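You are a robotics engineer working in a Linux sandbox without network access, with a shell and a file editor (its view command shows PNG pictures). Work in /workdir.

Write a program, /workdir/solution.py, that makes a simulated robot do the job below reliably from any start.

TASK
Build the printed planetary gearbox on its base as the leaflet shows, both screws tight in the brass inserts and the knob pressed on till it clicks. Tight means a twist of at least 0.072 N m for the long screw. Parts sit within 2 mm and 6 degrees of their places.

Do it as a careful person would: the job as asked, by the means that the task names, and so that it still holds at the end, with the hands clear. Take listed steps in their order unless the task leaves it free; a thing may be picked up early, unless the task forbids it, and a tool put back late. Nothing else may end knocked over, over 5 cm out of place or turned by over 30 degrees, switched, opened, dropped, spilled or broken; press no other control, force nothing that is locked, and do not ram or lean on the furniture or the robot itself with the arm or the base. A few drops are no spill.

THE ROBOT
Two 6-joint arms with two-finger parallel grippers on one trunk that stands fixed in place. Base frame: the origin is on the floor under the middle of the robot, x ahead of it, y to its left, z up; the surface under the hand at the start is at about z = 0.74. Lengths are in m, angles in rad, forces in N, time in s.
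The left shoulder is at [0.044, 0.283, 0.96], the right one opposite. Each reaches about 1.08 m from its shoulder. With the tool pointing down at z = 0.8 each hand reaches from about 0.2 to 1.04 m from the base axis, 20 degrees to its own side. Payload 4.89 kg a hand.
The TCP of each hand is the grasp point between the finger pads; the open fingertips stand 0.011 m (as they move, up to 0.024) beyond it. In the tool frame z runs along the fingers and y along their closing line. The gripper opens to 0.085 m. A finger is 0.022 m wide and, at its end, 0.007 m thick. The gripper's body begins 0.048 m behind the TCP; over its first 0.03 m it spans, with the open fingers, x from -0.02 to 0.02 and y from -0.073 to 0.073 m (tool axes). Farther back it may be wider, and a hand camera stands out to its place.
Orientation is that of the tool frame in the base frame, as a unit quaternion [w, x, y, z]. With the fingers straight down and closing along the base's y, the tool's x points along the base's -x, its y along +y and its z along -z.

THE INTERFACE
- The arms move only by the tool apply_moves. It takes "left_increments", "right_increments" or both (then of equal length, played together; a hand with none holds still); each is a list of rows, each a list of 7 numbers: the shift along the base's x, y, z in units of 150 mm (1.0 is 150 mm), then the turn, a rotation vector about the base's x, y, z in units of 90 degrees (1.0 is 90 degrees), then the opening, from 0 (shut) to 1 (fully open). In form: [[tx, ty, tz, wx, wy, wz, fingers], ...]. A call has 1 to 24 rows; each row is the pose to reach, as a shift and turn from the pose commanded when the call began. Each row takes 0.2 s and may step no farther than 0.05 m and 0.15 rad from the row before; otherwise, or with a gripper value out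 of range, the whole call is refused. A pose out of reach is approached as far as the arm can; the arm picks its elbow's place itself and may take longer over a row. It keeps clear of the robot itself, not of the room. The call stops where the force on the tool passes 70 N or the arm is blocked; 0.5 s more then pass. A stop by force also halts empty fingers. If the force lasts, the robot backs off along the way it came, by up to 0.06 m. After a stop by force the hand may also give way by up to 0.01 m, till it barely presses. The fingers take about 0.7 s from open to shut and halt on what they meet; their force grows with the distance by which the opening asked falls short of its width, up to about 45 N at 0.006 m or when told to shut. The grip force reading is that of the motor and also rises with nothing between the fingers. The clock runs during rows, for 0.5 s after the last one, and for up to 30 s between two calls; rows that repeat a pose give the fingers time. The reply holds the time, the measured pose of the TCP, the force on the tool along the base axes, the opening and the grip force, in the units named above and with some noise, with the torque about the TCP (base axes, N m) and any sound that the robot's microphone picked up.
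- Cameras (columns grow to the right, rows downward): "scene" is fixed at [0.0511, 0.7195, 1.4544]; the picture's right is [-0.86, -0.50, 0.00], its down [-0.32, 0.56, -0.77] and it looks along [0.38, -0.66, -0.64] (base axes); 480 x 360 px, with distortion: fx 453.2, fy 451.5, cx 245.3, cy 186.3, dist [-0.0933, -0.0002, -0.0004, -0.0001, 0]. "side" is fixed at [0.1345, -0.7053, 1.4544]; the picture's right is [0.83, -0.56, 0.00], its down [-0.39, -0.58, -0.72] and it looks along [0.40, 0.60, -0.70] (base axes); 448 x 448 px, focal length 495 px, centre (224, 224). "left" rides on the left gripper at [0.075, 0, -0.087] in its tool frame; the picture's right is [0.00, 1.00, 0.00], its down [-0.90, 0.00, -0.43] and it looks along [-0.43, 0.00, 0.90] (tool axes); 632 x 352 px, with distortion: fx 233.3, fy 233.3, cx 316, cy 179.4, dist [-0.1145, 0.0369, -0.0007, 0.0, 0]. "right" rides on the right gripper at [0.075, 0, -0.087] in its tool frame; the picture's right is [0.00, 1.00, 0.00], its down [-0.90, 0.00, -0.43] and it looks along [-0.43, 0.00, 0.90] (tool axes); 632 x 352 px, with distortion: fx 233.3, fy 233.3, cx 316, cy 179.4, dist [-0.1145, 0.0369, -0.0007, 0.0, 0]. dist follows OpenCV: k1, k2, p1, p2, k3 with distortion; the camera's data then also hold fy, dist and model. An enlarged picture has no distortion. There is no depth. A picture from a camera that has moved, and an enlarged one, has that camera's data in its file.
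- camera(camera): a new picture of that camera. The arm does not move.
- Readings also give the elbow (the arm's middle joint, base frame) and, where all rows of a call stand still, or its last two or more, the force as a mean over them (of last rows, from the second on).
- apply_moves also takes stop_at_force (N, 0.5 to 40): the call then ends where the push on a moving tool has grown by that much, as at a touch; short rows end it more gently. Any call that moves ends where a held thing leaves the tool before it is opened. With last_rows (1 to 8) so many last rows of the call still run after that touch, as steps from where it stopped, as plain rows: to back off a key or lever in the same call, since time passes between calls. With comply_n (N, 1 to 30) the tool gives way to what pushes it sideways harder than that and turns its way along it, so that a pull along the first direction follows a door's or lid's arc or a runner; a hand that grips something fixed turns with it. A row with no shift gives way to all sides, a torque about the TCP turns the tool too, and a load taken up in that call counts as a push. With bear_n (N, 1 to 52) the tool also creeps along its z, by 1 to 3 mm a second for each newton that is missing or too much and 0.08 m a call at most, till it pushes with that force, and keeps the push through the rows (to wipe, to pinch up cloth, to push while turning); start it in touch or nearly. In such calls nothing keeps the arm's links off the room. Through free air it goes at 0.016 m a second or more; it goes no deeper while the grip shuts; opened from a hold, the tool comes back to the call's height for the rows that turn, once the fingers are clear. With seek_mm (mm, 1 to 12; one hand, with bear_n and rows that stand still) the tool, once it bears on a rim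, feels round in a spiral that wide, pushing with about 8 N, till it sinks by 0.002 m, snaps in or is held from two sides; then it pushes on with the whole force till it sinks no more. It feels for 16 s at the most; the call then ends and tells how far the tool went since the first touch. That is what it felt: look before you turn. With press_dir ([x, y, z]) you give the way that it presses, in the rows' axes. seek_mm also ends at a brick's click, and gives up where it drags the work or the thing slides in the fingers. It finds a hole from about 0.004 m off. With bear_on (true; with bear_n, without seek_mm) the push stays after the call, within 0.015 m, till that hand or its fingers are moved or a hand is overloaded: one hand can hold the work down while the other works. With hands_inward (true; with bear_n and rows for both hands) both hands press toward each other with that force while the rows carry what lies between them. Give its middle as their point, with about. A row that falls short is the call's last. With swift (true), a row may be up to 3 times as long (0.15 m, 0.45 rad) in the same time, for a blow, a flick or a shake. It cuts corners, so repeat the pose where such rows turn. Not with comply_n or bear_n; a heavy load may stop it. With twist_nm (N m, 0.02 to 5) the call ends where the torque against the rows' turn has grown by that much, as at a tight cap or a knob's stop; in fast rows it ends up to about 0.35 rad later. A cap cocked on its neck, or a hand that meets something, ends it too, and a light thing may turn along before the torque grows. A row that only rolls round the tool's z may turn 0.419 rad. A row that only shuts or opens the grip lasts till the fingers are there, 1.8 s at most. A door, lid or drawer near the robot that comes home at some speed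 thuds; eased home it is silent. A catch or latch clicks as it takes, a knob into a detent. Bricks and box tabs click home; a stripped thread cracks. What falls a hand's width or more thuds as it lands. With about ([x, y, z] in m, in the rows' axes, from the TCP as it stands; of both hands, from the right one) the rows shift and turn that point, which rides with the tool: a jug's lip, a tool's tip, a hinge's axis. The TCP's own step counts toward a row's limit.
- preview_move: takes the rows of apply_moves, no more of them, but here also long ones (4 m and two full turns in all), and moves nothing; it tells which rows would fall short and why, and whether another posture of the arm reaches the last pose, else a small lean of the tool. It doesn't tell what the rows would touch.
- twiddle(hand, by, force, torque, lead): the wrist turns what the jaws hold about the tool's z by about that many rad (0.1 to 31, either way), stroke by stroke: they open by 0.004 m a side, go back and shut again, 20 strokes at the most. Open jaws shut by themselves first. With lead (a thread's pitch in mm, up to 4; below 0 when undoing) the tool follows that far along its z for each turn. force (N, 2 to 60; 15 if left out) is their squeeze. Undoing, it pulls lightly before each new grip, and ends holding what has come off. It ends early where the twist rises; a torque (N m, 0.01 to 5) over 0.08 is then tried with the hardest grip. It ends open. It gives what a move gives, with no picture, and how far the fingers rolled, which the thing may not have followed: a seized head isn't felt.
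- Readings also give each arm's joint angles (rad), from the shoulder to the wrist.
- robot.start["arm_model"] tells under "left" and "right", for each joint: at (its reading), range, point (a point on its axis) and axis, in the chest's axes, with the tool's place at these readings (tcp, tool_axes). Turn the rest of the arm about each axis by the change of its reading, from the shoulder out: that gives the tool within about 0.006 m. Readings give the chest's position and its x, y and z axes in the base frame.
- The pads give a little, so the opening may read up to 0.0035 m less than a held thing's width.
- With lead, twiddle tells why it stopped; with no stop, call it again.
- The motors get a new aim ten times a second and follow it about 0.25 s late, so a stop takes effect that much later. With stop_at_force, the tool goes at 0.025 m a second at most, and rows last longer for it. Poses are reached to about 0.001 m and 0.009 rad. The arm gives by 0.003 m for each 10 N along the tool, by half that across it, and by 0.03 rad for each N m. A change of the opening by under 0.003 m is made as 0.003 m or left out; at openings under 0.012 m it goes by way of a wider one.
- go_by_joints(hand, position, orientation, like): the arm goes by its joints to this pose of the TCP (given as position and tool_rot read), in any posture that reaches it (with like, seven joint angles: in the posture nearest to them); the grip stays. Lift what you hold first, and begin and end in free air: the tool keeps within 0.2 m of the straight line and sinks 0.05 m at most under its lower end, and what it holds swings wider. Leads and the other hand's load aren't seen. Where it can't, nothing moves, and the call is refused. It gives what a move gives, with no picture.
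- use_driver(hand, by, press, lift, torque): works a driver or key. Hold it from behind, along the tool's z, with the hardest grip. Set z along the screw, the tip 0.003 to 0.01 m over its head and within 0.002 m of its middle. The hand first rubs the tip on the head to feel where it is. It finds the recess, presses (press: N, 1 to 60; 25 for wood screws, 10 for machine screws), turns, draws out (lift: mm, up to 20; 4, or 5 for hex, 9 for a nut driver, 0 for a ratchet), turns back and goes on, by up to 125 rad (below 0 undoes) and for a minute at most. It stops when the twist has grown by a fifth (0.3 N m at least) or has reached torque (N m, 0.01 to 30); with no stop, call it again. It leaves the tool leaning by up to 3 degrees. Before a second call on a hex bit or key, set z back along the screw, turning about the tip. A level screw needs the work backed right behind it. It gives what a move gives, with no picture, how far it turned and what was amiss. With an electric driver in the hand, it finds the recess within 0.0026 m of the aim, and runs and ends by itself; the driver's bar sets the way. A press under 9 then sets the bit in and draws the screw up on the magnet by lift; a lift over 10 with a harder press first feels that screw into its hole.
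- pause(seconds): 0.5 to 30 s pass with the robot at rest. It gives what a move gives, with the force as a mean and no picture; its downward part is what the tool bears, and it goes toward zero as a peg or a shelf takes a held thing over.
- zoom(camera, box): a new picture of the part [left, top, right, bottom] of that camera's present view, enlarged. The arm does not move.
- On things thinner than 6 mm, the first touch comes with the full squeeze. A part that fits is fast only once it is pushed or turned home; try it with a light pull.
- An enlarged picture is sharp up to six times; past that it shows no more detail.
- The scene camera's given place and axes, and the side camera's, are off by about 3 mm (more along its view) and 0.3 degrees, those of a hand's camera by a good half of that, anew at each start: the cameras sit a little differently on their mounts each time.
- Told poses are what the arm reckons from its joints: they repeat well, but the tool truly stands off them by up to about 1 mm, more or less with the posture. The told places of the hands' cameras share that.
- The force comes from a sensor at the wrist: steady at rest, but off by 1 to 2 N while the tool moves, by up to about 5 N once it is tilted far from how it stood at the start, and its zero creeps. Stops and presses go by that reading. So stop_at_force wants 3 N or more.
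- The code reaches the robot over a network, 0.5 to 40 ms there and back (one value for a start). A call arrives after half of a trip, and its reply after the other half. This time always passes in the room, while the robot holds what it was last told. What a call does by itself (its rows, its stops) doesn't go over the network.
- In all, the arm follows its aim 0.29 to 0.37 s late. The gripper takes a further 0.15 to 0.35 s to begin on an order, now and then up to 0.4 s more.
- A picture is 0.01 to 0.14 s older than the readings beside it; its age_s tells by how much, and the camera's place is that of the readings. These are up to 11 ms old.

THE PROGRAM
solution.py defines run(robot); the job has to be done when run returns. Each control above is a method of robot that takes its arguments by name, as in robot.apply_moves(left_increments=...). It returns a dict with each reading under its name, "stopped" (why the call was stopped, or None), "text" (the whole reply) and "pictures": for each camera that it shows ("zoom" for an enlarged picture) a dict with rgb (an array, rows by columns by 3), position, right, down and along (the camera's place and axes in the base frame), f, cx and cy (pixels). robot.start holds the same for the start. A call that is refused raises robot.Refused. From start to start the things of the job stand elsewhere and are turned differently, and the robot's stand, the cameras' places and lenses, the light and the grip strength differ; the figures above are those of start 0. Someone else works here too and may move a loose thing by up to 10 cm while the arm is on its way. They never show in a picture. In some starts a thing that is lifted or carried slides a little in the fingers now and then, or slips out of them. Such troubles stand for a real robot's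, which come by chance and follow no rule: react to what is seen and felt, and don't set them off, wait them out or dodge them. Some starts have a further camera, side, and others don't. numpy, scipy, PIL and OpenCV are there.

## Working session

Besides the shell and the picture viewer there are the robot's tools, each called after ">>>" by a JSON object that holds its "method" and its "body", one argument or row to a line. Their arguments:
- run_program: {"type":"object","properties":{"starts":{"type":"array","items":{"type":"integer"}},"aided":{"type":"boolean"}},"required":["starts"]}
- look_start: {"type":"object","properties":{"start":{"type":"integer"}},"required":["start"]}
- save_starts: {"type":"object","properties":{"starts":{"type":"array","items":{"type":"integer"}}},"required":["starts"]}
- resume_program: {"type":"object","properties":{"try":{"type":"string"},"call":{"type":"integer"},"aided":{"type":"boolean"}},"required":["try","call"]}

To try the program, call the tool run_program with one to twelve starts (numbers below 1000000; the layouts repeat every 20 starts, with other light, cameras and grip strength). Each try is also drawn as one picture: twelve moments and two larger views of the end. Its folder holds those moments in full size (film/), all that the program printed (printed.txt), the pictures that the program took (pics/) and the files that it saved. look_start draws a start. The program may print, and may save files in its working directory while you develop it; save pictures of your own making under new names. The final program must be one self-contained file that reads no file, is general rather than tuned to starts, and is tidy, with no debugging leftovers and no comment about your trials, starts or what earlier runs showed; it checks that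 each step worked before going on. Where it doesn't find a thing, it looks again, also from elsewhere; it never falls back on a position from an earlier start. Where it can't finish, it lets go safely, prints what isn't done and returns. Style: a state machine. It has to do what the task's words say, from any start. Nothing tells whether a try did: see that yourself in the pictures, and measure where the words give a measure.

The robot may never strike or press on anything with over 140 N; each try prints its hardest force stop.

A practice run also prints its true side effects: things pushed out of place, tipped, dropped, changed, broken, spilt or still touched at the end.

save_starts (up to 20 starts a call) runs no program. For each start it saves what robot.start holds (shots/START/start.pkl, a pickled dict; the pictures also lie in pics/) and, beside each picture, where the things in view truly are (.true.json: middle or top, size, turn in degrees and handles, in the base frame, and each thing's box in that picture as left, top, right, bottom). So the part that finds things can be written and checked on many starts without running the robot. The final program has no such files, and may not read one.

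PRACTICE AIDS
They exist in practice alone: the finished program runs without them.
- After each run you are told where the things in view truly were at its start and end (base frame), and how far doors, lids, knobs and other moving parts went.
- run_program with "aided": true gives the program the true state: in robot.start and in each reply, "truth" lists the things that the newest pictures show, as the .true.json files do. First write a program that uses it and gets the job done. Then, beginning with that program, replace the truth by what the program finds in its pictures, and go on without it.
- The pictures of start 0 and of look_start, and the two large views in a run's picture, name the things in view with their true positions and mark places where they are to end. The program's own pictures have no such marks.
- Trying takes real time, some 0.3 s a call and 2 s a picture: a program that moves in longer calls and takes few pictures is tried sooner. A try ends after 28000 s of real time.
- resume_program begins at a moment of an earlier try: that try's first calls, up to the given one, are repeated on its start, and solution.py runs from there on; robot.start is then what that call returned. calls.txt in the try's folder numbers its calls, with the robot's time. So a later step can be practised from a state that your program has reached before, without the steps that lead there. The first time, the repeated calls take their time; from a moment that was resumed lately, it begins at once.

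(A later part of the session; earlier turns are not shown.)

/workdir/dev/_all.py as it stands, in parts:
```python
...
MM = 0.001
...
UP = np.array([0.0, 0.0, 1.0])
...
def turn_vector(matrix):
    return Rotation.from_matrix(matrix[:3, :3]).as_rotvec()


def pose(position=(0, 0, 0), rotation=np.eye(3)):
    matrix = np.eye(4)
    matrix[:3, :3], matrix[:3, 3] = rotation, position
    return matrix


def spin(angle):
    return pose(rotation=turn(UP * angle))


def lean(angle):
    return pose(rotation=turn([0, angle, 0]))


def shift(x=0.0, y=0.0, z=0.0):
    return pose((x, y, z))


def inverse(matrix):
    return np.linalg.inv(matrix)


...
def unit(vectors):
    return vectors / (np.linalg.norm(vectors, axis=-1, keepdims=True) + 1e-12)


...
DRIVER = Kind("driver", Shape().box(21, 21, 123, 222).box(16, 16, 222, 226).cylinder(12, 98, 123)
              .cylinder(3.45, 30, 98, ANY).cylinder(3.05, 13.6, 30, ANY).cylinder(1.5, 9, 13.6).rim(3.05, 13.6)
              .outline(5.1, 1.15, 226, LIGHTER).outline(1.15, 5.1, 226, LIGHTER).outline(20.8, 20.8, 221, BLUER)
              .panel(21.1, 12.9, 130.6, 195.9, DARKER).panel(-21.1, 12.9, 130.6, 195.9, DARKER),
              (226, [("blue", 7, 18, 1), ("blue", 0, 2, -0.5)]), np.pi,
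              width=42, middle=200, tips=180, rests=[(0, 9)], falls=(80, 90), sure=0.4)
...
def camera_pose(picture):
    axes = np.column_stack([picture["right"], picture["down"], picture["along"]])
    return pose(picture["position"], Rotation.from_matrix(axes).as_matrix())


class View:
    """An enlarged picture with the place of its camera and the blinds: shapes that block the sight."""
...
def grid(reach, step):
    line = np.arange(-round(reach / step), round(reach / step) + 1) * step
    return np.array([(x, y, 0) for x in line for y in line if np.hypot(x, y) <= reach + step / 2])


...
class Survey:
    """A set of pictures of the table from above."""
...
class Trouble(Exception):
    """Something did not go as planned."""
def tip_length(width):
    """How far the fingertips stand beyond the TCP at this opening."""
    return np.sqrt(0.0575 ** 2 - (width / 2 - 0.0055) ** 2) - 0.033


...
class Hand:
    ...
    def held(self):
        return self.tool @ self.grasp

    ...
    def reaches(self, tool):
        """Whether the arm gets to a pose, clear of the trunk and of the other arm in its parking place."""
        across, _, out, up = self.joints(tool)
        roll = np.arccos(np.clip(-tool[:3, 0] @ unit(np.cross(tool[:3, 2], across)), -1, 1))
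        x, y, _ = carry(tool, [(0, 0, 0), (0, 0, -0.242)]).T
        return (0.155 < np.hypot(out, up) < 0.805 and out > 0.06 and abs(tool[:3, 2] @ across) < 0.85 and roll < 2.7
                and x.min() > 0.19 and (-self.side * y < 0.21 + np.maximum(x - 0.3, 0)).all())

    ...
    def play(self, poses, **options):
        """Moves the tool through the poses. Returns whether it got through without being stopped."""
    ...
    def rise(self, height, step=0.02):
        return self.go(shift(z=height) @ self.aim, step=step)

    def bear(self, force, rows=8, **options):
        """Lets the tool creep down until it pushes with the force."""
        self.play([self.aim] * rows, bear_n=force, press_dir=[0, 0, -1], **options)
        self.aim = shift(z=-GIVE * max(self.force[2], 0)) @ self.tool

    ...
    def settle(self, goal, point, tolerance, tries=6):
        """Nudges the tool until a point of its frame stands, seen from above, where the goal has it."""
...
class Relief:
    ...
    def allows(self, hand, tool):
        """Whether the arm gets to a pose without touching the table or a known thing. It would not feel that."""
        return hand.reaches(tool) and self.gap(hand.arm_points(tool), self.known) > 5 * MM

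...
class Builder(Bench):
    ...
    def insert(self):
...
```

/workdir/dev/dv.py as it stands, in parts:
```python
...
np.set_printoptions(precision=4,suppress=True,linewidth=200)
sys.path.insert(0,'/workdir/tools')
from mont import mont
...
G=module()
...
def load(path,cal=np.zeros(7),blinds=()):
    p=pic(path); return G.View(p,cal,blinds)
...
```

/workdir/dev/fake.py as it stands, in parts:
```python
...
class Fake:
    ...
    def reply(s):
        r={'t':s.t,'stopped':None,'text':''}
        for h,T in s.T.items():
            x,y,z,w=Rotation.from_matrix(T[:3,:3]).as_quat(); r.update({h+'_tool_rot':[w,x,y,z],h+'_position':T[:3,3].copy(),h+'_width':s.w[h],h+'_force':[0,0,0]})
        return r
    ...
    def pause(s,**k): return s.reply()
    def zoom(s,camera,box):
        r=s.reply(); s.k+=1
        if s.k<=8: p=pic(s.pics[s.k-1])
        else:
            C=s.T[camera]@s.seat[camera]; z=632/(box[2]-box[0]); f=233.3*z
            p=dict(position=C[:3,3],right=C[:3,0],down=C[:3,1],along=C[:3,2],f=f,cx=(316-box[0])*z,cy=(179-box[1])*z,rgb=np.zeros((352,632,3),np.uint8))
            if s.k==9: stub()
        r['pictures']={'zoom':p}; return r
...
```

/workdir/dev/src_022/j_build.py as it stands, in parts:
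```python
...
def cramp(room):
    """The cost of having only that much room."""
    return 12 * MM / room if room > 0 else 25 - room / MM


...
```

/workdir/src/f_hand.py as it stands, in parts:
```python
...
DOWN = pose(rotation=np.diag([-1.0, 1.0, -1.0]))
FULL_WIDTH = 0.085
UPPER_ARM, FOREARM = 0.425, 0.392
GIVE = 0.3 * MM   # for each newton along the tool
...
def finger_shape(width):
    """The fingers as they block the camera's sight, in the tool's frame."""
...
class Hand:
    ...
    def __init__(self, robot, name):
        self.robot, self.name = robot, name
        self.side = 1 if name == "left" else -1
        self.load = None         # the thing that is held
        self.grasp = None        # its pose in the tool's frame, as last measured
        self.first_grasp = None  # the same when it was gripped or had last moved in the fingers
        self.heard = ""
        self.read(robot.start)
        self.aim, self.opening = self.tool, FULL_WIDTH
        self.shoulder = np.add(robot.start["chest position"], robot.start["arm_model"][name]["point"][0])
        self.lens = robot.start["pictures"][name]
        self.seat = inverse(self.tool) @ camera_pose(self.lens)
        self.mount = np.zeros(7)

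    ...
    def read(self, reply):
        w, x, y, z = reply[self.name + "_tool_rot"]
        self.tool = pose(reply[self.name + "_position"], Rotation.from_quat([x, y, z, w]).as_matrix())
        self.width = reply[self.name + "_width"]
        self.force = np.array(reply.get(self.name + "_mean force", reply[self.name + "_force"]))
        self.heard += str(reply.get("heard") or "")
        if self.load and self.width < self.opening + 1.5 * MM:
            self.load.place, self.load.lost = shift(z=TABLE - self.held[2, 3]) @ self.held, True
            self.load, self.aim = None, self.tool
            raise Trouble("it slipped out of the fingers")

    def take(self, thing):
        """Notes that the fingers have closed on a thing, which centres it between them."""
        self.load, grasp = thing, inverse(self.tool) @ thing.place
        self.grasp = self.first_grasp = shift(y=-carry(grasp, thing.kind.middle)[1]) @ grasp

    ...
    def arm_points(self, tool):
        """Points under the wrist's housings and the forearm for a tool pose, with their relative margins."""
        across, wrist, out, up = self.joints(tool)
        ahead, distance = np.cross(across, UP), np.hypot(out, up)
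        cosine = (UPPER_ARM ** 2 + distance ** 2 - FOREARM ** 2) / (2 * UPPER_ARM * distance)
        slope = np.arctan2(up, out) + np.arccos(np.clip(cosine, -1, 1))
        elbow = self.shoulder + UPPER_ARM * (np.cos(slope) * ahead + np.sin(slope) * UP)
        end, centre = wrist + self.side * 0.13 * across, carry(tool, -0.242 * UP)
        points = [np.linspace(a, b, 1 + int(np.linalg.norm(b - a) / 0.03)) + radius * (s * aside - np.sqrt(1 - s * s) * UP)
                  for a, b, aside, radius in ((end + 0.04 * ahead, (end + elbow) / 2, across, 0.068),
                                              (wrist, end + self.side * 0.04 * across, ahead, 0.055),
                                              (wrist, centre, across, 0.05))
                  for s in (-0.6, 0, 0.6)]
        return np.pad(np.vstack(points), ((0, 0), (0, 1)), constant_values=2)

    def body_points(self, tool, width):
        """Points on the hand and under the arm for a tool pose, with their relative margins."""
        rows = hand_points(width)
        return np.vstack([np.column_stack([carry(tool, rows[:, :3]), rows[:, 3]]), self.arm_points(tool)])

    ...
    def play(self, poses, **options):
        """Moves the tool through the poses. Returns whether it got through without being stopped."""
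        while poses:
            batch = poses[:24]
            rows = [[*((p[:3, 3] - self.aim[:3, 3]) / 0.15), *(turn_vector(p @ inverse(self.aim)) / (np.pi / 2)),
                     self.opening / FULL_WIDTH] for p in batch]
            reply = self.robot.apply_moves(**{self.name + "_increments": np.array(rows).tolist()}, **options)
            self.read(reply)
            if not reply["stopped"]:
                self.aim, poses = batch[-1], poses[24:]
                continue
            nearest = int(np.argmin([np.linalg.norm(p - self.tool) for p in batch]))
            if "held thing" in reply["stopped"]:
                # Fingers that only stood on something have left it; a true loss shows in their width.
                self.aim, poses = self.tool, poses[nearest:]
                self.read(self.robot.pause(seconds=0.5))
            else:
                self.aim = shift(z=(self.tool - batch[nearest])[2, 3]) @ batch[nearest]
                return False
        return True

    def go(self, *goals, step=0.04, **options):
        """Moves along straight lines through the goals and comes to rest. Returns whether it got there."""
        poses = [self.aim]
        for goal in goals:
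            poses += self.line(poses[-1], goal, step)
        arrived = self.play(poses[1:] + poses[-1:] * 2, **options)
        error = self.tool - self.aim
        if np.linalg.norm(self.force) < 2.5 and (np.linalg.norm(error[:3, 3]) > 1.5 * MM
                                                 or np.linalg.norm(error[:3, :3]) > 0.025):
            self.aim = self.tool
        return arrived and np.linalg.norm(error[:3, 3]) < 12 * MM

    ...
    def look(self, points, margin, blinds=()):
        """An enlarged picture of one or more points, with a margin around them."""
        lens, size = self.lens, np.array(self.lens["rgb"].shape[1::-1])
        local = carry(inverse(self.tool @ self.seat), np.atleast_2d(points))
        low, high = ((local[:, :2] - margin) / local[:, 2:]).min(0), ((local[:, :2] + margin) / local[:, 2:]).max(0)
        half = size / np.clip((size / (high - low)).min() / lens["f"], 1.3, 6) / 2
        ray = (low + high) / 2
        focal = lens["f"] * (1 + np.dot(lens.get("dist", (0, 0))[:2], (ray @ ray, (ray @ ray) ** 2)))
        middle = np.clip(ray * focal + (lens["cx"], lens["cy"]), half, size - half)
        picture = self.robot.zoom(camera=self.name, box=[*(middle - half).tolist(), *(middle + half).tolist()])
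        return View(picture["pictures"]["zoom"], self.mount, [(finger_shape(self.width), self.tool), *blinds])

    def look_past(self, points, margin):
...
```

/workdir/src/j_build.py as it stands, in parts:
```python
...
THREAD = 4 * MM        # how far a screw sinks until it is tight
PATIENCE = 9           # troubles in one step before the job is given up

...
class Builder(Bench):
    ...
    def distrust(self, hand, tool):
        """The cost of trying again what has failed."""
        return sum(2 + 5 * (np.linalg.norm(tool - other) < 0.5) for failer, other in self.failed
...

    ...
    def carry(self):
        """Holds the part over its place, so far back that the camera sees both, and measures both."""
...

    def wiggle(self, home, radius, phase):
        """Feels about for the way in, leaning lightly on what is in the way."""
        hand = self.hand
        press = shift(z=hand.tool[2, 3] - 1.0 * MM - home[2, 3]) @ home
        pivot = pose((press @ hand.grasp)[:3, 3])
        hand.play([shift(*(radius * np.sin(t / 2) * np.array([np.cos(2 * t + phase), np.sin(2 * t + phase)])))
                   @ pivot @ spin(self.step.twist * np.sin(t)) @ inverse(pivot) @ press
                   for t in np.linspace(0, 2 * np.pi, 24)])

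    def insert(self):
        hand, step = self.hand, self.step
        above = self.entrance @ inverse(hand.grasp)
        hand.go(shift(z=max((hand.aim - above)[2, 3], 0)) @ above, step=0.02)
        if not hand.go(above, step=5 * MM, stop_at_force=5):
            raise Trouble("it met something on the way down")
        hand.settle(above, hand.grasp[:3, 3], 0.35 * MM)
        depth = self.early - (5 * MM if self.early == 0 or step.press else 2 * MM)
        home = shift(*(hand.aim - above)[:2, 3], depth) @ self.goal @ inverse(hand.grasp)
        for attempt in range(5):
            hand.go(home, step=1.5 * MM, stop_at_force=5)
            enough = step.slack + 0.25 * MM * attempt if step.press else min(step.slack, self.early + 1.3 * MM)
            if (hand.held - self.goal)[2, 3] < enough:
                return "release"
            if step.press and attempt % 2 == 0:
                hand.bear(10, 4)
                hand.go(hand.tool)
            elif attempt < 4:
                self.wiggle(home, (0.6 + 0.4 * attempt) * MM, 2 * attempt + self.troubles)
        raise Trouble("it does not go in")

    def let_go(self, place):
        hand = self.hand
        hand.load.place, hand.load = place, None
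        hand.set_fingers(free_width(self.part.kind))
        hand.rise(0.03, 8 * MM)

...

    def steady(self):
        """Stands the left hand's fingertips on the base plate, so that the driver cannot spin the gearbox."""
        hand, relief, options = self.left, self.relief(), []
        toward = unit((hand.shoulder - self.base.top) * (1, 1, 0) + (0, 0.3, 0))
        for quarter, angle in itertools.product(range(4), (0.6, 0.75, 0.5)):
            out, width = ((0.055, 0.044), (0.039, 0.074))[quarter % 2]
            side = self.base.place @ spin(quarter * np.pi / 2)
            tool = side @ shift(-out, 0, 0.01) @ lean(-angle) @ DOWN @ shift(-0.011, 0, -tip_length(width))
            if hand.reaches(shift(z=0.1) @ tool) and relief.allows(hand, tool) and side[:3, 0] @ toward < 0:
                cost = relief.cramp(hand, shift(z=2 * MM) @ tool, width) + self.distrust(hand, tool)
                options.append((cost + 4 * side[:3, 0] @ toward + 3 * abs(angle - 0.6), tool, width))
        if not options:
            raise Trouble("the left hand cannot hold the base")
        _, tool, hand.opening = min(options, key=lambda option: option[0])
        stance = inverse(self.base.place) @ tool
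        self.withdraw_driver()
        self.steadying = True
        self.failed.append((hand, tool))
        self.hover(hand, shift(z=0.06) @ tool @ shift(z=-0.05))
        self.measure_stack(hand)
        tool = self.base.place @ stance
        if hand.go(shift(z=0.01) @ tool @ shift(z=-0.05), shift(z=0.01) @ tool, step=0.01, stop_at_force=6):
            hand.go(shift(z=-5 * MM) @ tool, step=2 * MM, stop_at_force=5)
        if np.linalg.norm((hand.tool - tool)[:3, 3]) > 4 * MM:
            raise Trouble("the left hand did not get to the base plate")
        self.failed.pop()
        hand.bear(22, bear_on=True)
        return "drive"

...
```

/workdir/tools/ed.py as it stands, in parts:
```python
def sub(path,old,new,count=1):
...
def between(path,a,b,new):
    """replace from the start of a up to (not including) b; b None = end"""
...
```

```bash
cd /workdir; cat dev/t_fix.py; echo ------; cat dev/fake.py; echo ------; cat dev/wrap.py; cat tools/ed.py; cat dev/m5.py; cat /tmp/a.py
```

```text
import sys,time; sys.path.insert(0,'/workdir/dev')
from dv import *
from multiprocessing import Pool
runs=sorted(glob.glob('/workdir/runs/018_*')+glob.glob('/workdir/runs/022_*')+glob.glob('/workdir/runs/023_*'),key=lambda r:(int(r.split('start')[-1])%20,r))
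def survey(r): return G.Survey([load(p) for p in sorted(glob.glob(r+'/pics/*_zoom.png'))[:8]])
def one(r):
    cv2.setNumThreads(1); s=survey(r); B=G.Bench.__new__(G.Bench); B.fixtures={}; B.loose=[]; t=time.process_time()
    B.find_fixtures(s); o='%s %4.1fs'%(r[-11:],time.process_time()-t)
    for k in (G.BLOCK,G.RACK,G.BOARD):
        p=B.fixtures[k].place; o+=' | %s %4.0f %4.0f %4.0f %.2f'%(k.name[:2],*p[:2,3]*1e3,np.degrees(G.yaw_of(p)),s.measure(k,[p]).share)
    p=B.fixtures[G.BLOCK].place; o+=' drv %.2f'%s.measure(G.DRIVER,[p]).share
    return o
if __name__=='__main__':
    with Pool(2) as P:
        for o in P.imap(one,runs): print(o,flush=True)
------
"""kinematic stand-in for the robot: real survey pictures, every later fit returns its prior"""
import sys,os,glob,pickle,time; sys.path.insert(0,'/workdir/dev')
run=sys.argv[1]; os.makedirs('/tmp/fake/'+run,exist_ok=True)
import dv; from dv import G,np,pic,show
import wrap as W
from scipy.spatial.transform import Rotation
os.chdir('/tmp/fake/'+run)
N=int(run.split('start')[-1])
class Refused(Exception): pass
class Fake:
    Refused=Refused
    def __init__(s):
        s.start=pickle.load(open('/workdir/shots/%d/start.pkl'%(N%20),'rb')); s.T={}; s.w={}; s.t=0; s.k=0
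        s.pics=sorted(glob.glob('/workdir/runs/%s/pics/*_zoom.png'%run))[:8]; s.seat={}
        for h in ('left','right'):
            w,x,y,z=s.start[h+'_tool_rot']; s.T[h]=G.pose(s.start[h+'_position'],Rotation.from_quat([x,y,z,w]).as_matrix()); s.w[h]=0.085
            s.seat[h]=G.inverse(s.T[h])@G.camera_pose(s.start['pictures'][h])
    def reply(s):
        r={'t':s.t,'stopped':None,'text':''}
        for h,T in s.T.items():
            x,y,z,w=Rotation.from_matrix(T[:3,:3]).as_quat(); r.update({h+'_tool_rot':[w,x,y,z],h+'_position':T[:3,3].copy(),h+'_width':s.w[h],h+'_force':[0,0,0]})
        return r
    def apply_moves(s,left_increments=None,right_increments=None,**o):
        h='left' if left_increments else 'right'; rows=np.array(left_increments or right_increments); assert 1<=len(rows)<=24
        prev=np.zeros(3),np.eye(3)
        for r in rows:
            cur=r[:3]*0.15,G.turn(r[3:6]*np.pi/2)
            if np.linalg.norm(cur[0]-prev[0])>0.05 or np.linalg.norm(G.turn_vector(cur[1]@prev[1].T))>0.15 or not 0<=r[6]<=1: raise Refused('row too long')
            prev=cur
        T=s.T[h]; s.T[h]=G.pose(T[:3,3]+cur[0],cur[1]@T[:3,:3]); s.t+=0.2*len(rows)+0.5; s.w[h]=rows[-1,6]*0.085
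        B=s.B
        if B.steadying and h=='left' and o.get('stop_at_force')==5: s.T[h][2,3]+=0.005
        if B.part is not None and B.hand.name==h and s.w[h]<B.part.kind.width and (B.hand.load or np.linalg.norm(B.part.middle-s.T[h][:3,3])<0.04): s.w[h]=B.part.kind.width-0.001
        return s.reply()
    def use_driver(s,**k): return dict(s.reply(),stopped='the twist has grown')
    def pause(s,**k): return s.reply()
    def zoom(s,camera,box):
        r=s.reply(); s.k+=1
        if s.k<=8: p=pic(s.pics[s.k-1])
        else:
            C=s.T[camera]@s.seat[camera]; z=632/(box[2]-box[0]); f=233.3*z
            p=dict(position=C[:3,3],right=C[:3,0],down=C[:3,1],along=C[:3,2],f=f,cx=(316-box[0])*z,cy=(179-box[1])*z,rgb=np.zeros((352,632,3),np.uint8))
            if s.k==9: stub()
        r['pictures']={'zoom':p}; return r
def stub():
    real=G.fit
    G.fit=lambda shape,views,place,*a,**k:real(shape,views,place,*a,**k) if views[0].rgb.any() else G.Fit(place,0.9,100); G.locate=lambda kind,views,place,*a,**k:G.Fit(place,0.9,100)
    G.fit_held=lambda kind,views,tool,grasp:(G.Fit(tool@grasp,0.9,100),False)
    G.to_tooth=lambda k,v,p:p; G.calibrate=lambda v,sh,p:(np.zeros(7),p)
    G.rummage=lambda kind,v,pt,g:G.Fit(G.shift(*pt[:2],0.74),0.9,100)
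F=Fake()
old=[f for f in sorted(glob.glob('state*.pkl')) if f!='state0000.pkl'][:1] if len(sys.argv)<3 else []
for f in glob.glob('state*.pkl'):
    if f not in old: os.remove(f)
def hook(B,state):
    F.B=B
    if old:
        F.k=99; stub()
        for h in (B.left,B.right): F.T[h.name]=h.tool; F.w[h.name]=h.width
W.main(F,hook=hook,resume=os.path.abspath(old[0]) if old else None)
------
"""dev wrapper: logs calls and fits, saves overlays and the state at every transition"""
import sys, os, time, pickle, traceback, io, copyreg
sys.path.insert(0,'/workdir/dev')
import dv; from dv import G, np, cv2, show, overlay, mont
class Proxy:
    def __init__(s,robot,n=0): s._r=robot; s.n=n; s.start=robot.start; s.Refused=robot.Refused; s.t=0
    def __getattr__(s,name):
        f=getattr(s._r,name)
        def call(**k):
            r=f(**k); s.n+=1; s.t=r.get('t',s.t)
            extra=[l for l in r['text'].split('\n') if l and not l.startswith(('t:','left','right','chest'))]
            extra=[l for l in extra if 'by as much as was asked' not in l]
            if name!='zoom' and extra: print('      #%d %s: %s'%(s.n,name,' | '.join(extra)[:400]))
            return r
        return call
KINDS={v.name:v for v in vars(G).values() if isinstance(v,G.Kind)}
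class Pick(pickle.Pickler):
    def persistent_id(s,o):
        if isinstance(o,Proxy): return 'robot'
        if isinstance(o,G.Kind): return 'kind:'+o.name
        if isinstance(o,G.Room):
            if not hasattr(o,'_file'):
                o._file='room%d.pkl'%s.n; pickle.dump({k:v for k,v in vars(o).items()},open(o._file,'wb'))
            return 'room:'+o._file
        if isinstance(o,G.Survey):
            if not hasattr(o,'_file'):
                o._file='survey%d.pkl'%s.n
                for v in o.views: v.softened={}
                pickle.dump(o.views,open(o._file,'wb'))
            return 'surv:'+o._file
def unpick(path,robot):
    class U(pickle.Unpickler):
        def persistent_load(s,p):
            if p=='robot': return robot
            if p.startswith('kind:'): return KINDS[p[5:]]
            if p.startswith('surv:'): return G.Survey(pickle.load(open(os.path.join(os.path.dirname(path),p[5:]),'rb')))
            r=G.Room.__new__(G.Room); r.__dict__.update(pickle.load(open(os.path.join(os.path.dirname(path),p[5:]),'rb'))); del r._file; return r
    return U(open(path,'rb')).load()
def instrument(R,verbose=1):
    shots=[]; depth=[0]
    def logged(name,fn,get):
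        def f(*a,**k):
            depth[0]+=1
            try: out=fn(*a,**k)
            finally: depth[0]-=1
            if depth[0]==0:
                shape,views,place=get(a,k); caller=sys._getframe(1).f_code.co_name
                d=(out[0][:3,3]-place[:3,3])*1e3
                print('    %-14s #%d %s share %.2f  moved %5.2f %5.2f %5.2f'%(caller,R.n,show(out[0]),out[1],*d))
                for v in views[-2:]:
                    im=overlay(v,shape,out[0],crop=250); cv2.putText(im,'%d %s %.2f'%(R.n,caller[:13],out[1]),(2,12),0,0.42,(0,255,255),1,cv2.LINE_AA); shots.append(im)
            return out
        return f
    def quiet(fn):
        def f(*a,**k):
            depth[0]+=1
            try: return fn(*a,**k)
            finally: depth[0]-=1
        return f
    G.fit=logged('fit',G.fit,lambda a,k:(a[0],a[1],a[2]))
    G.locate=logged('locate',G.locate,lambda a,k:(k.get('shape') or (a[5] if len(a)>5 else a[0].shape),a[1],a[2]))
    G.rummage=logged('rummage',G.rummage,lambda a,k:(a[0].shape,a[1],G.pose(a[2])))
    fh=G.fit_held
    def held(kind,views,tool,grasp):
        depth[0]+=1
        try: out=fh(kind,views,tool,grasp)
        finally: depth[0]-=1
        d=(G.carry(G.inverse(tool)@out[0].place,kind.middle)-G.carry(grasp,kind.middle))*1e3
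        print('    %-14s #%d %s share %.2f  in tool %5.2f %5.2f %5.2f %s'%('grasp',R.n,show(out[0].place),out[0].share,*d,'MOVED' if out[1] else ''))
        for v in views:
            im=overlay(v,kind.shape,out[0].place,crop=250); cv2.putText(im,'%d grasp %.2f'%(R.n,out[0].share),(2,12),0,0.42,(0,255,255),1,cv2.LINE_AA); shots.append(im)
        return out
    G.fit_held=held
    G.calibrate=quiet(G.calibrate); G.Survey.measure=quiet(G.Survey.measure)
    play=G.Hand.play
    def logplay(s,poses,**o):
        ok=False
        try:
            ok=play(s,poses,**o); return ok
        finally:
            f=sys._getframe(1); names=[]
            while f and len(names)<2 and f.f_code.co_filename.endswith('_all.py'): names.append(f.f_code.co_name); f=f.f_back
            if verbose>1 or (verbose and (o or not ok or 'travel' not in names)) :
                e=(s.tool[:3,3]-poses[-1][:3,3])*1e3
                print('      %-20s #%d %s %s err %5.1f %5.1f %5.1f F %5.1f %5.1f %5.1f w %.1f %s'%('<'.join(names),R.n,s.name[0],show(s.tool@G.DOWN),*e,*s.force,s.width*1e3,'' if ok else 'STOP'))
    G.Hand.play=logplay
    return shots
def main(robot,resume=None,stop=None,verbose=1,hook=None,limit=5400):
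    out=sys.stdout; sys.stdout=open('log.txt','w',buffering=1); err=''
    print(os.getcwd()); R=Proxy(robot); shots=instrument(R,verbose); t0=time.time(); c0=time.process_time()
    if resume:
        state,B,R.n=unpick(resume,R)
    else: state,B='survey',G.Builder(R)
    if hook: state=hook(B,state) or state
    for name,fn in list(vars(G.Builder).items()):
        if name in STATES:
            def mk(name,fn):
                def f(self):
                    if (stop and stop(self,name)) or time.time()-t0>limit or os.path.exists('/workdir/STOP') or os.path.exists('STOP'): raise KeyboardInterrupt
                    with open('state%04d.pkl'%R.n,'wb') as fh:
                        p=Pick(fh); p.n=R.n; p.dump((name,self,R.n))
                    print('== %s [%s] call %d t=%.0f real %.0f cpu %.0f'%(name,G.STEPS[min(self.index,len(G.STEPS)-1)].name,R.n,R.t,time.time()-t0,time.process_time()-c0))
                    out=fn(self)
                    if name=='survey':
                        for t in self.things(): print('   ',t.kind.name,show(t.place))
                        for h in (self.right,self.left): print('    mount',h.name,h.mount*1e3)
                    if name=='choose' and out=='pick': print('    plan',self.hand.name,show(self.approach@G.DOWN),'part',show(self.part.place))
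                    return out
                return f
            setattr(G.Builder,name,mk(name,fn))
    try: B.run(state)
    except KeyboardInterrupt: print('stopped as asked')
    except Exception as e: traceback.print_exc(file=sys.stdout); err=repr(e)[:150]
    for k in range(0,len(shots),30): mont(shots[k:k+30],'fits%d.jpg'%(k//30),6)
    import resource
    msg='END index %d calls %d real %.0f cpu %.0f mem %d %s'%(B.index,R.n,time.time()-t0,time.process_time()-c0,resource.getrusage(resource.RUSAGE_SELF).ru_maxrss//1024,err)
    print(msg); sys.stdout=out; print(msg)
STATES=set('survey search choose pick carry insert release press check set_down steady drive check_screws recover give_up finish report'.split())
def sub(path,old,new,count=1):
    path='/workdir/src/'+path if '/' not in path else path
    s=open(path).read(); assert s.count(old)>=1,(path,old); assert count!=1 or s.count(old)==1,('many',path,old); open(path,'w').write(s.replace(old,new))
def between(path,a,b,new):
    """replace from the start of a up to (not including) b; b None = end"""
    path='/workdir/src/'+path if '/' not in path else path
    s=open(path).read(); assert s.count(a)==1,(path,a,s.count(a)); i=s.index(a); j=s.index(b,i+1) if b else len(s); open(path,'w').write(s[:i]+new+s[j:])
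import sys; sys.path.insert(0,'/workdir/dev')
from dv import *
import re
def mount(run):
    l=[l for l in open(f'/workdir/runs/{run}/log.txt') if 'mount right' in l][0]
    return np.array(re.search(r'\[(.*?)\]',l).group(1).split(),float)*1e-3
def picof(run,call):
    fs=sorted(glob.glob(f'/workdir/runs/{run}/pics/*zoom.png'))
    calls=[int(l.split()[0]) for l in open(f'/workdir/runs/{run}/calls.txt') if 'zoom' in l]
    return fs[len(fs)-len(calls)+calls.index(call)]
def view(run,call): return load(picof(run,call),mount(run))
if __name__=='__main__':
    ims=[]
    for c in (118,120):
        v=view('017_start4',c); p,_=G.locate(G.PLANET,[v],G.shift(0.5246,-0.1576,0.74),G.doubts(2,0.01,0,0))
        ims.append(gridlines(ortho(v,p,0.011,0.011,0.00003,0.011),0.011,0.011,0.00003,0.002))
    for c in (187,189):
        v=view('017_start0',c); p,_=G.locate(G.RING,[v],G.shift(0.45287,0.15535,0.74)@G.spin(np.radians(43.1)),G.doubts(2,0.01,0,0.02))
        ims.append(gridlines(ortho(v,p,0.033,0.033,0.00009,0.024),0.033,0.033,0.00009,0.005))
    mont(ims,'/tmp/a.jpg',2)
import sys; sys.path.insert(0,'/workdir/dev')
from dv import *
import wrap as W, re
class R: pass
def st(run,call):
    fs=sorted(glob.glob(f'/workdir/runs/{run}/state*.pkl')); f=[f for f in fs if int(f[-8:-4])<=call][-1]
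    return W.unpick(f,R())[1]
def axis(h,tool):
    across,wrist,out,up=h.joints(tool); UP=G.UP
    ahead,distance=np.cross(across,UP),np.hypot(out,up)
    cosine=(G.UPPER_ARM**2+distance**2-G.FOREARM**2)/(2*G.UPPER_ARM*distance)
    slope=np.arctan2(up,out)+np.arccos(np.clip(cosine,-1,1))
    elbow=h.shoulder+G.UPPER_ARM*(np.cos(slope)*ahead+np.sin(slope)*UP)
    return across,wrist,wrist+h.side*0.13*across,elbow
if __name__=='__main__':
  for run,call,dz in (('023_start76',74,0.003),('023_start69',601,0),('023_start69',610,0),('022_start45',0,0)):
    if call==0: continue
    B=st(run,call); h=B.right; tool=G.shift(z=dz)@B.approach
    across,wrist,end,elbow=axis(h,tool)
    d=[t for t in B.loose if t.kind is G.DRIVER][0]
    print(run,'tool',show(tool@G.DOWN),'driver',show(d.place)); print(' wrist',wrist,'end',end,'elbow',elbow,'shoulder',h.shoulder)
    top=G.carry(d.place,[(x,y,0.224) for x in np.linspace(-.021,.021,7) for y in np.linspace(-.021,.021,7)])
    for name,a,b in (('forearm',end,elbow),('w1',wrist,end)):
        t=np.clip((top-a)@(b-a)/((b-a)@(b-a)),0,1); D=np.linalg.norm(top-(a+t[:,None]*(b-a)),axis=1); k=D.argmin()
        print('  ',name,'dist %.3f at t=%.2f'%(D[k],t[k]),'offset',top[k]-(a+t[k]*(b-a)),'across',(top[k]-(a+t[k]*(b-a)))@across)
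    rel=B.relief(B.part); print('   gap',rel.gap(h.arm_points(tool),rel.known))
```

```bash
cd /workdir; cat > /tmp/e1.py <<'EOF'
import sys; sys.path.insert(0,'/workdir/tools')
from ed import *
# A
sub('f_hand.py','''FULL_WIDTH = 0.085
''','''CAMERA_SEAT = pose((0.075, 0, -0.087)) @ lean(-0.445) @ spin(np.pi / 2)
FULL_WIDTH = 0.085
''')
sub('f_hand.py','''        self.heard = ""
        self.read(robot.start)''','''        self.heard = ""
        self.bias = np.zeros(3)  # from the position that is read to the one that goes with the pictures
        self.read(robot.start)''')
sub('f_hand.py','''        self.seat = inverse(self.tool) @ camera_pose(self.lens)
''','')
sub('f_hand.py','''        self.tool = pose(reply[self.name + "_position"], Rotation.from_quat([x, y, z, w]).as_matrix())''',
'''        self.tool = pose(reply[self.name + "_position"] + self.bias, Rotation.from_quat([x, y, z, w]).as_matrix())''')
sub('f_hand.py','inverse(self.tool @ self.seat)','inverse(self.tool @ CAMERA_SEAT)')
sub('f_hand.py','''        picture = self.robot.zoom(camera=self.name, box=[*(middle - half).tolist(), *(middle + half).tolist()])
        return View(picture["pictures"]["zoom"], self.mount, [(finger_shape(self.width), self.tool), *blinds])
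''','''        box = [*(middle - half).tolist(), *(middle + half).tolist()]
        picture = self.robot.zoom(camera=self.name, box=box)["pictures"]["zoom"]
        drift = (camera_pose(picture) @ inverse(CAMERA_SEAT) - self.tool)[:3, 3]
        self.bias, self.tool, self.aim = self.bias + drift, pose(drift) @ self.tool, pose(drift) @ self.aim
        return View(picture, self.mount, [(finger_shape(self.width), self.tool), *blinds])
''')
# C
sub('f_hand.py','''        if np.linalg.norm(self.force) < 2.5 and (np.linalg.norm(error[:3, 3]) > 1.5 * MM
                                                 or np.linalg.norm(error[:3, :3]) > 0.025):
            self.aim = self.tool
''','''        force = np.linalg.norm(self.force)
        if np.linalg.norm(error[:3, 3]) > 1.5 * (MM + GIVE * force) or np.linalg.norm(error[:3, :3]) > 0.025 + force / 100:
            self.aim = self.tool
''')
sub('f_hand.py','''                self.aim, poses = self.tool, poses[nearest:]
                self.read(self.robot.pause(seconds=0.5))
''','''                poses = poses[nearest:]
                self.rest()
''')
sub('f_hand.py','''    def take(self, thing):''','''    def rest(self):
        """Waits a moment and goes on from where the tool then stands."""
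        self.read(self.robot.pause(seconds=0.5))
        self.aim = self.tool

    def take(self, thing):''')
# D
between('f_hand.py','''        points = [np.linspace(a, b, 1 + int''','''    def body_points''','''        points = [end + 0.085 * unit(grid(1, 0.5) - 0.6 * UP)]
        for start, stop, aside, radius in ((end, (end + elbow) / 2, across, 0.07), (wrist, centre, across, 0.05),
                                           (wrist, end + self.side * 0.04 * across, ahead, 0.055)):
            axis = np.linspace(start, stop, 2 + int(np.linalg.norm(stop - start) / 0.035))
            points += [axis + radius * (np.sin(angle) * aside - np.cos(angle) * UP) for angle in np.linspace(-1, 1, 5)]
        return np.pad(np.vstack(points), ((0, 0), (0, 1)), constant_values=2)

''')
EOF
python3 /tmp/e1.py; cat dev/dv.py | head -60; python3 - <<'EOF'
import sys; sys.path.insert(0,'/workdir/dev')
from dv import *
import pickle
from scipy.spatial.transform import Rotation
print(G.CAMERA_SEAT.round(4))
for n in (0,3,7):
    s=pickle.load(open('/workdir/shots/%d/start.pkl'%n,'rb'))
    for h in ('left','right'):
        w,x,y,z=s[h+'_tool_rot']; T=G.pose(s[h+'_position'],Rotation.from_quat([x,y,z,w]).as_matrix())
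        D=G.inverse(T)@G.camera_pose(s['pictures'][h])@G.inverse(G.CAMERA_SEAT)
        print(n,h,(D[:3,3]*1e3).round(2),(G.turn_vector(D)*1e3).round(2))
print(G.unit(G.grid(1,0.5)-0.6*G.UP).round(2))
EOF
```

```text
"""dev helpers: load source pieces, saved pictures, overlays"""
import sys, json, glob, os, pickle, types
import numpy as np, cv2
np.set_printoptions(precision=4,suppress=True,linewidth=200)
sys.path.insert(0,'/workdir/tools')
from mont import mont
def source(): return ''.join(open(f).read() for f in sorted(glob.glob(os.environ.get('SRC','/workdir/src')+'/*.py')))
def module():
    m=types.ModuleType('gearbox'); sys.modules['gearbox']=m
    open('/workdir/dev/_all.py','w').write(source()) if os.access('/workdir/dev',os.W_OK) and os.getcwd().startswith('/workdir') and 'runs' not in os.getcwd() else None
    exec(compile(source(),'/workdir/dev/_all.py','exec'),m.__dict__); return m
G=module()
calR=np.array([0.579,-1.584,0.988,-0.098,0.470,2.677,-0.245])*1e-3
calL=np.array([0.556,-1.687,1.339,-0.184,-0.639,0.894,3.38])*1e-3
def pic(path):
    d=json.load(open(path[:-4]+'.json')); d['rgb']=cv2.imread(path)[:,:,::-1].copy(); return d
def load(path,cal=np.zeros(7),blinds=()):
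    p=pic(path); return G.View(p,cal,blinds)
def overlay(view,shape,place,crop=None,k=2,im=None):
    im=cv2.resize(view.rgb[:,:,::-1],None,fx=k,fy=k,interpolation=cv2.INTER_CUBIC) if im is None else im
    pts,n,px,w=view.match(shape,place,1.8)
    uv=view.project(G.carry(place,pts)); e=np.abs(((uv-px)*n).sum(1))
    al=min(1.5,max(0.6,0.15e-3*view.scale(place[:3,3])))
    for p,ok in zip(uv,(w>0.4)&(e<al)):
        cv2.circle(im,tuple((((p+.5)*k-.5)*16).astype(int)),16,(0,255,0) if ok else (255,0,255),-1,cv2.LINE_AA,4)
    if crop and len(uv):
        c=((uv.min(0)+uv.max(0))/2*k).astype(int); h=int(max((uv.max(0)-uv.min(0)).max()*k*0.62,30))
        im=cv2.resize(cv2.getRectSubPix(im,(2*h,2*h),tuple(map(float,c))),(crop,crop),interpolation=cv2.INTER_AREA)
    elif crop: im=np.zeros((crop,crop,3),np.uint8)
    return im
def ortho(view,place,hx,hy,res,z=0):
    X,Y=np.meshgrid(np.arange(-hx,hx,res),-np.arange(-hy,hy,res))
    uv=view.project(G.carry(place,np.stack([X,Y,0*X+z],-1))).astype(np.float32)
    return cv2.remap(view.rgb,uv[...,0],uv[...,1],cv2.INTER_CUBIC)[:,:,::-1].copy()
def gridlines(im,hx,hy,res,every=0.01):
    for x in np.arange(-int(hx/every),int(hx/every)+1):
        u=int(round((x*every+hx)/res)); cv2.line(im,(u,0),(u,6),(0,255,255)); cv2.putText(im,str(int(round(x*every*1000))),(u-8,18),0,0.3,(0,255,255))
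    for y in np.arange(-int(hy/every),int(hy/every)+1):
        v=int(round((hy-y*every)/res)); cv2.line(im,(0,v),(6,v),(0,255,255)); cv2.putText(im,str(int(round(y*every*1000))),(8,v+3),0,0.3,(0,255,255))
    return im
def show(T): return '[%7.2f %7.2f %7.2f] yaw %6.1f tilt %4.1f'%(*(T[:3,3]*1e3),np.degrees(G.yaw_of(T)),np.degrees(G.tilt_of(T)))
def ray(v,uv): return G.unit(v.camera[:3,:3]@np.r_[(np.array(uv)-v.centre)/v.focal,1])
def tri(obs):
    A=np.zeros((3,3)); b=np.zeros(3)
    for v,uv in obs:
        d=ray(v,uv); M=np.eye(3)-np.outer(d,d); A+=M; b+=M@v.eye
    return np.linalg.solve(A,b)
def fitdims(build,dims,groups,free=(0,1,5),reaches=(6,4,2.5,2,1.8)):
    dims=np.array(dims,float)+0.0031; places=[p for _,p in groups]; nf=len(free); nd=len(dims)
    def mv(p,d):
        e=np.zeros(6); e[list(free)]=d*1e-3; return G.pose(p[:3,3]+e[:3],G.turn(e[3:])@p[:3,:3])
    for r in list(reaches)+[reaches[-1]]*4:
      for rep in range(2):
        sh=build(*dims); M=[]
        for (views,_),p in zip(groups,places):
            for v in views:
                eye=G.carry(G.inverse(p),v.eye)
                keep=Shape_nohide(sh).edges(eye); vis=~sh.hides(keep[:,:3],eye)&v.shows(G.carry(p,keep[:,:3]))
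                pts,n,px,w=v.match(sh,p,r); M.append((v,eye,vis,n,px,w))
        def res(x):
[[ 0.     -0.9026 -0.4305  0.075 ]
 [ 1.      0.      0.      0.    ]
 [ 0.     -0.4305  0.9026 -0.087 ]
 [ 0.      0.      0.      1.    ]]
0 left [ 0.35 -0.19 -0.13] [ 0.48  0.3  -1.32]
0 right [0.62 0.02 0.32] [0.54 0.27 0.45]
3 left [-0.35 -0.13 -0.53] [ 1.38 -1.7  -3.22]
3 right [ 0.11 -0.11  0.24] [ 0.52 -2.14 -1.82]
7 left [ 0.28 -0.49 -0.03] [1.55 0.94 1.47]
7 right [ 0.3   0.16 -0.1 ] [ 2.04 -0.04  0.9 ]
[[-0.79 -0.39 -0.47]
 [-0.86  0.   -0.51]
 [-0.79  0.39 -0.47]
 [-0.39 -0.79 -0.47]
 [-0.54 -0.54 -0.65]
 [-0.64  0.   -0.77]
 [-0.54  0.54 -0.65]
 [-0.39  0.79 -0.47]
 [ 0.   -0.86 -0.51]
 [ 0.   -0.64 -0.77]
 [ 0.    0.   -1.  ]
 [ 0.    0.64 -0.77]
 [ 0.    0.86 -0.51]
 [ 0.39 -0.79 -0.47]
 [ 0.54 -0.54 -0.65]
 [ 0.64  0.   -0.77]
 [ 0.54  0.54 -0.65]
 [ 0.39  0.79 -0.47]
 [ 0.79 -0.39 -0.47]
 [ 0.86  0.   -0.51]
 [ 0.79  0.39 -0.47]]
```

```bash
cd /workdir; grep -n "use_driver\|^the \|^screw\|^== steady\|^== drive\|Not done" runs/023_start76/log.txt | cut -c1-330 | tail -50
```

```text
551:the upper ring: it does not go in
815:== steady [the screws tightened and the driver back in its block] call 462 t=860 real 2603 cpu 96
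826:== drive [the screws tightened and the driver back in its block] call 469 t=881 real 2728 cpu 97
838:      #479 use_driver: hardest press of base, trunk or arm so far: 42 N | stopped: the held thing left the tool; the commanded pose is now the measured one | turned: 0.0
843:the screws tightened and the driver back in its block: the driver did not run the screw tight
855:== steady [the screws tightened and the driver back in its block] call 488 t=920 real 3533 cpu 99
866:== drive [the screws tightened and the driver back in its block] call 495 t=939 real 3611 cpu 100
882:      #509 use_driver: hardest press of base, trunk or arm so far: 42 N | turned: 0.0 | stopped: the bit has left its recess
885:the screws tightened and the driver back in its block: the driver did not run the screw tight
897:== steady [the screws tightened and the driver back in its block] call 516 t=1002 real 4426 cpu 101
908:== drive [the screws tightened and the driver back in its block] call 523 t=1022 real 4501 cpu 102
918:      #532 use_driver: heard: click | hardest press of base, trunk or arm so far: 42 N | turned: 0.0 | stopped: the twist has grown
922:== drive [the screws tightened and the driver back in its block] call 533 t=1058 real 5053 cpu 104
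931:      #541 use_driver: heard: click | hardest press of base, trunk or arm so far: 42 N | turned: 0.0 | stopped: the twist has grown
971:the screws tightened and the driver back in its block: it does not go in
1007:the screws tightened and the driver back in its block: it does not go in
```

```bash
cd /workdir; grep -h "use_driver" runs/02[23]_*/log.txt | cut -c1-300 | sed 's/#[0-9]* //' | sed 's/[0-9.]\+/N/g' | sort | uniq -c | sort -rn | head -20
```

```text
     14       use_driver: heard: click | turned: N | stopped: the twist has grown
      2       use_driver: heard: click | hardest press of base, trunk or arm so far: N N | turned: N | stopped: the twist has grown
      1       use_driver: turned: N | stopped: the bit has left its recess
      1       use_driver: heard: click, click | stops so far: N, the hardest at N N | turned: N | stopped: the twist has grown
      1       use_driver: heard: click | stops so far: N, the hardest at N N | turned: N | stopped: the twist has grown
      1       use_driver: hardest press of base, trunk or arm so far: N N | turned: N | stopped: the bit has left its recess
      1       use_driver: hardest press of base, trunk or arm so far: N N | stopped: the held thing left the tool; the commanded pose is now the measured one | turned: N
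```

```bash
cd /workdir; cat > /tmp/e2.py <<'EOF'
import sys; sys.path.insert(0,'/workdir/tools')
from ed import *
between('j_build.py','    def wiggle(self','    def let_go','''    def turned(self, tool, angle):
        """A tool pose, turned about the axis of the part that is held."""
        pivot = pose((tool @ self.hand.grasp)[:3, 3])
        return pivot @ spin(angle) @ inverse(pivot) @ tool

    def insert(self):
        """Lowers the part. Where it is stopped, it is eased in or lifted a little and tried close by."""
        hand, step = self.hand, self.step
        above = self.entrance @ inverse(hand.grasp)
        hand.go(shift(z=max((hand.aim - above)[2, 3], 0)) @ above, step=0.02)
        if not hand.go(above, step=5 * MM, stop_at_force=5):
            raise Trouble("it met something on the way down")
        hand.settle(above, hand.grasp[:3, 3], 0.35 * MM)
        depth = self.early - (5 * MM if self.early == 0 or step.press else 2 * MM)
        home = aim = shift(*(hand.aim - above)[:2, 3], depth) @ self.goal @ inverse(hand.grasp)
        for attempt in range(PECKS):
            hand.go(aim, step=1.5 * MM, stop_at_force=5)
            enough = min(self.early + (1.3 + attempt) * MM, step.slack)
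            if (hand.held - self.goal)[2, 3] < (step.slack + 0.15 * MM * attempt if step.press else enough):
                return "release"
            if step.press and attempt % 2 == 0:
                hand.bear(10, 4)
                hand.go(hand.tool)
            elif step.twist > 0.1 and attempt % 2 == 0:
                leaning = shift(z=(hand.tool - aim)[2, 3] - 1 * MM) @ aim
                hand.play([self.turned(leaning, step.twist * np.sin(t)) for t in np.linspace(0, 2 * np.pi, 24)])
            else:
                hand.rise(3 * MM)
                angle, radius = 2.4 * attempt + self.troubles, (0.7 + 0.08 * attempt) * MM
                aim = spin(angle) @ shift(radius) @ spin(-angle) @ self.turned(home, 0.015 * np.sin(2 * attempt))
                hand.go(shift(z=(hand.aim - aim)[2, 3]) @ aim)
        raise Trouble("it does not go in")

''')
sub('j_build.py','''PATIENCE = 9 ''','''PECKS = 9              # tries to get a part in before it is measured anew
PATIENCE = 9 ''')
between('j_build.py','    def steady(self):','''        stance = inverse(self.base.place) @ tool''','''    def steady(self):
        """Stands the left hand's shut fingers on the base plate, so that the driver cannot spin the gearbox."""
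        hand, relief, options = self.left, self.relief(), []
        toward = unit((hand.shoulder - self.base.top) * (1, 1, 0) + (0, 0.3, 0))
        spots = carry(self.base.place, [(x * MM, y * MM, 0.01) for x in (-49, 49) for y in (-24, 0, 24)])
        for spot, heading, angle in itertools.product(spots, np.arange(24) * np.pi / 12, (0.5, 0.6, 0.75)):
            tool = pose(spot) @ spin(heading) @ lean(-angle) @ DOWN @ shift(-0.011, 0, -tip_length(0))
            out = -spin(heading)[:3, 0]
            if out @ toward > 0.2 and out @ (spot - self.base.top) > 0.02:
                if hand.reaches(shift(z=0.1) @ tool) and relief.allows(hand, tool):
                    cost = relief.cramp(hand, shift(z=2 * MM) @ tool, 0) + self.distrust(hand, tool)
                    options.append((cost - 4 * out @ toward - 40 * out @ spot + 40 * out @ self.base.top
                                    + 3 * abs(angle - 0.6), tool))
        if not options:
            raise Trouble("the left hand cannot hold the base")
        tool, hand.opening = min(options, key=lambda option: option[0])[1], FULL_WIDTH
''')
sub('j_build.py','''        tool = self.base.place @ stance
''','''        tool, hand.opening = self.base.place @ stance, 0
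''')
sub('j_build.py','''        hand, step = self.hand, self.step
        if hand.load:
            hand.rise(max(TABLE''','''        hand, step = self.hand, self.step
        self.left.rest()
        self.right.rest()
        if hand.load:
            hand.rise(max(TABLE''')
EOF
python3 /tmp/e2.py; grep -n "twist=" src/h_steps.py
```

```text
14:    def __init__(self, name, kind, seat, entry, slack, spot=(0, 0), twist=0.0, press=0.0):
28:    Step("the lower ring", RING, 30, 58, 5, twist=0.02),
29:    Step("the middle carrier", MIDDLE_CARRIER, 41, 12, 6, twist=0.25),
31:    Step("the upper ring", RING, 54, 34, 5, twist=0.02),
32:    Step("the sun gear", SUN, 62, 12, 6, twist=0.25),
33:    Step("the cover", COVER, 78, 26, 2, twist=0.02),
```

```bash
cd /workdir; cat > /tmp/e3.py <<'EOF'
import sys; sys.path.insert(0,'/workdir/tools')
from ed import *
sub('j_build.py','''aim = spin(angle) @ shift(radius) @ spin(-angle) @ self.turned(home, 0.015 * np.sin(2 * attempt))''','''aim = shift(radius * np.cos(angle), radius * np.sin(angle)) @ self.turned(home, np.sin(2 * attempt) / 70)''')
sub('j_build.py','elif step.twist > 0.1 and','elif step.twist and')
sub('h_steps.py',', twist=0.02','',count=3)
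between('j_build.py','''            out = -spin(heading)[:3, 0]''','''        if not options:''','''            away, handy = -spin(heading)[:3, 0] @ (spot - self.base.top), -spin(heading)[:3, 0] @ toward
            if away > 0.02 and handy > 0.2 and hand.reaches(shift(z=0.1) @ tool) and relief.allows(hand, tool):
                cost = relief.cramp(hand, shift(z=2 * MM) @ tool, 0) + self.distrust(hand, tool)
                options.append((cost - 40 * away - 4 * handy + 3 * abs(angle - 0.6), tool))
''')
EOF
python3 /tmp/e3.py
cat > dev/t_spot.py <<'EOF'
import sys,time; sys.path.insert(0,'/workdir/dev')
from dv import *
from multiprocessing import Pool
runs=sorted(glob.glob('/workdir/runs/018_*')+glob.glob('/workdir/runs/022_*')+glob.glob('/workdir/runs/023_*'),key=lambda r:(int(r.split('start')[-1])%20,r))
def survey(r): return G.Survey([load(p) for p in sorted(glob.glob(r+'/pics/*_zoom.png'))[:8]])
def one(r):
    cv2.setNumThreads(1); s=survey(r); o=r[-11:]
    for mark in ((226, [("blue", 7, 18, 1), ("blue", 0, 2, -0.5)]),(135,[("blue",0,20,1)]),(135,[("blue",0,20,1),("blue",32,45,-0.5)]),(150,[("blue",0,20,1),("blue",32,45,-0.5)])):
        G.DRIVER.mark=mark; sp=s.spots(G.DRIVER,2)
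        o+=' | '+' '.join('%4.0f %4.0f %.2f'%(*p[:2]*1e3,m) for p,m in sp[:1])
    return o
if __name__=='__main__':
    with Pool(2) as P:
        for o in P.imap(one,runs): print(o,flush=True)
EOF
python3 dev/t_spot.py; python3 - <<'EOF'
import json,glob
for n in range(20):
    names={}
    for f in glob.glob('/workdir/shots/%d/*.true.json'%n)+glob.glob('/workdir/shots/%d/pics/*.true.json'%n):
        d=json.load(open(f)); d=d if isinstance(d,list) else d.get('things',d)
        for t in d:
            if 'driv' in t['name'] or 'block' in t['name']: names[t['name']]=t.get('middle') or t.get('top')
    print(n,names)
EOF
```

```text
/018_start0 |  528 -369 1.00 |  529 -378 0.65 |  529 -378 0.52 |  529 -378 0.64
022_start40 |  523 -367 1.00 |  526 -376 0.68 |  526 -375 0.55 |  526 -378 0.67
022_start41 |  459 -349 0.96 |  456 -352 0.95 |  456 -352 0.85 |  450 -351 0.88
/018_start2 |  502 -393 1.00 |  498 -387 0.89 |  498 -388 0.82 |  486 -400 0.70
022_start42 |  501 -394 1.00 |  496 -388 0.92 |  493 -393 0.86 |  484 -394 0.76
022_start43 |  501 -322 0.94 |  493 -327 0.93 |  493 -327 0.87 |  483 -322 0.78
/018_start4 |  454 -427 0.78 |  454 -429 0.99 |  450 -426 0.88 |  450 -426 0.88
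022_start44 |  456 -429 0.76 |  453 -429 0.99 |  451 -427 0.88 |  451 -427 0.87
022_start45 |  502 -352 1.00 |  495 -351 0.98 |  495 -351 0.97 |  484 -342 0.83
/018_start6 |  591 -421 0.99 |  588 -423 0.70 |  588 -417 0.57 |  586 -421 0.65
/018_start7 |  618 -391 1.00 |  616 -393 0.81 |  615 -390 0.68 |  613 -393 0.74
/018_start8 |  607 -322 1.00 |  624 -319 0.72 |  604 -316 0.64 |  615 -321 0.67
022_start48 |  609 -321 1.00 |  607 -316 0.73 |  607 -316 0.66 |  616 -318 0.67
023_start69 |  382 -459 0.99 |  381 -463 0.78 |  379 -462 0.67 |  376 -462 0.70
018_start10 |  511 -336 1.00 |  499 -333 0.80 |  499 -333 0.79 |  489 -327 0.71
023_start70 |  508 -334 1.00 |  496 -331 0.87 |  496 -331 0.86 |  487 -327 0.77
018_start11 |  430 -426 0.89 |  435 -421 0.97 |  435 -421 0.89 |  436 -423 0.86
022_start51 |  433 -426 0.80 |  439 -421 0.99 |  438 -421 0.90 |  439 -421 0.89
023_start72 |  606 -448 1.00 |  603 -453 0.73 |  603 -451 0.61 |  601 -451 0.66
023_start73 |  508 -453 0.77 |  498 -448 0.83 |  501 -450 0.78 |  502 -450 0.76
023_start74 |  535 -249 0.50 |  538 -259 0.65 |  540 -259 0.54 |  549 -228 0.62
023_start75 |  537 -489 0.50 |  537 -499 0.68 |  537 -496 0.54 |  540 -499 0.64
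023_start76 |  403 -502 0.43 |  453 -535 0.99 |  451 -535 0.88 |  451 -535 0.88
023_start77 |  561 -355 1.00 |  561 -360 0.75 |  561 -361 0.62 |  559 -358 0.70
023_start78 |  477 -414 1.00 |  480 -409 0.98 |  480 -409 0.87 |  477 -409 0.90
023_start79 |  424 -360 0.62 |  421 -360 0.93 |  421 -360 0.81 |  417 -360 0.84
0 {}
1 {}
2 {}
3 {}
4 {}
5 {}
6 {}
7 {}
8 {}
9 {}
10 {}
11 {}
12 {}
13 {}
14 {}
15 {}
16 {}
17 {}
18 {}
19 {}
```

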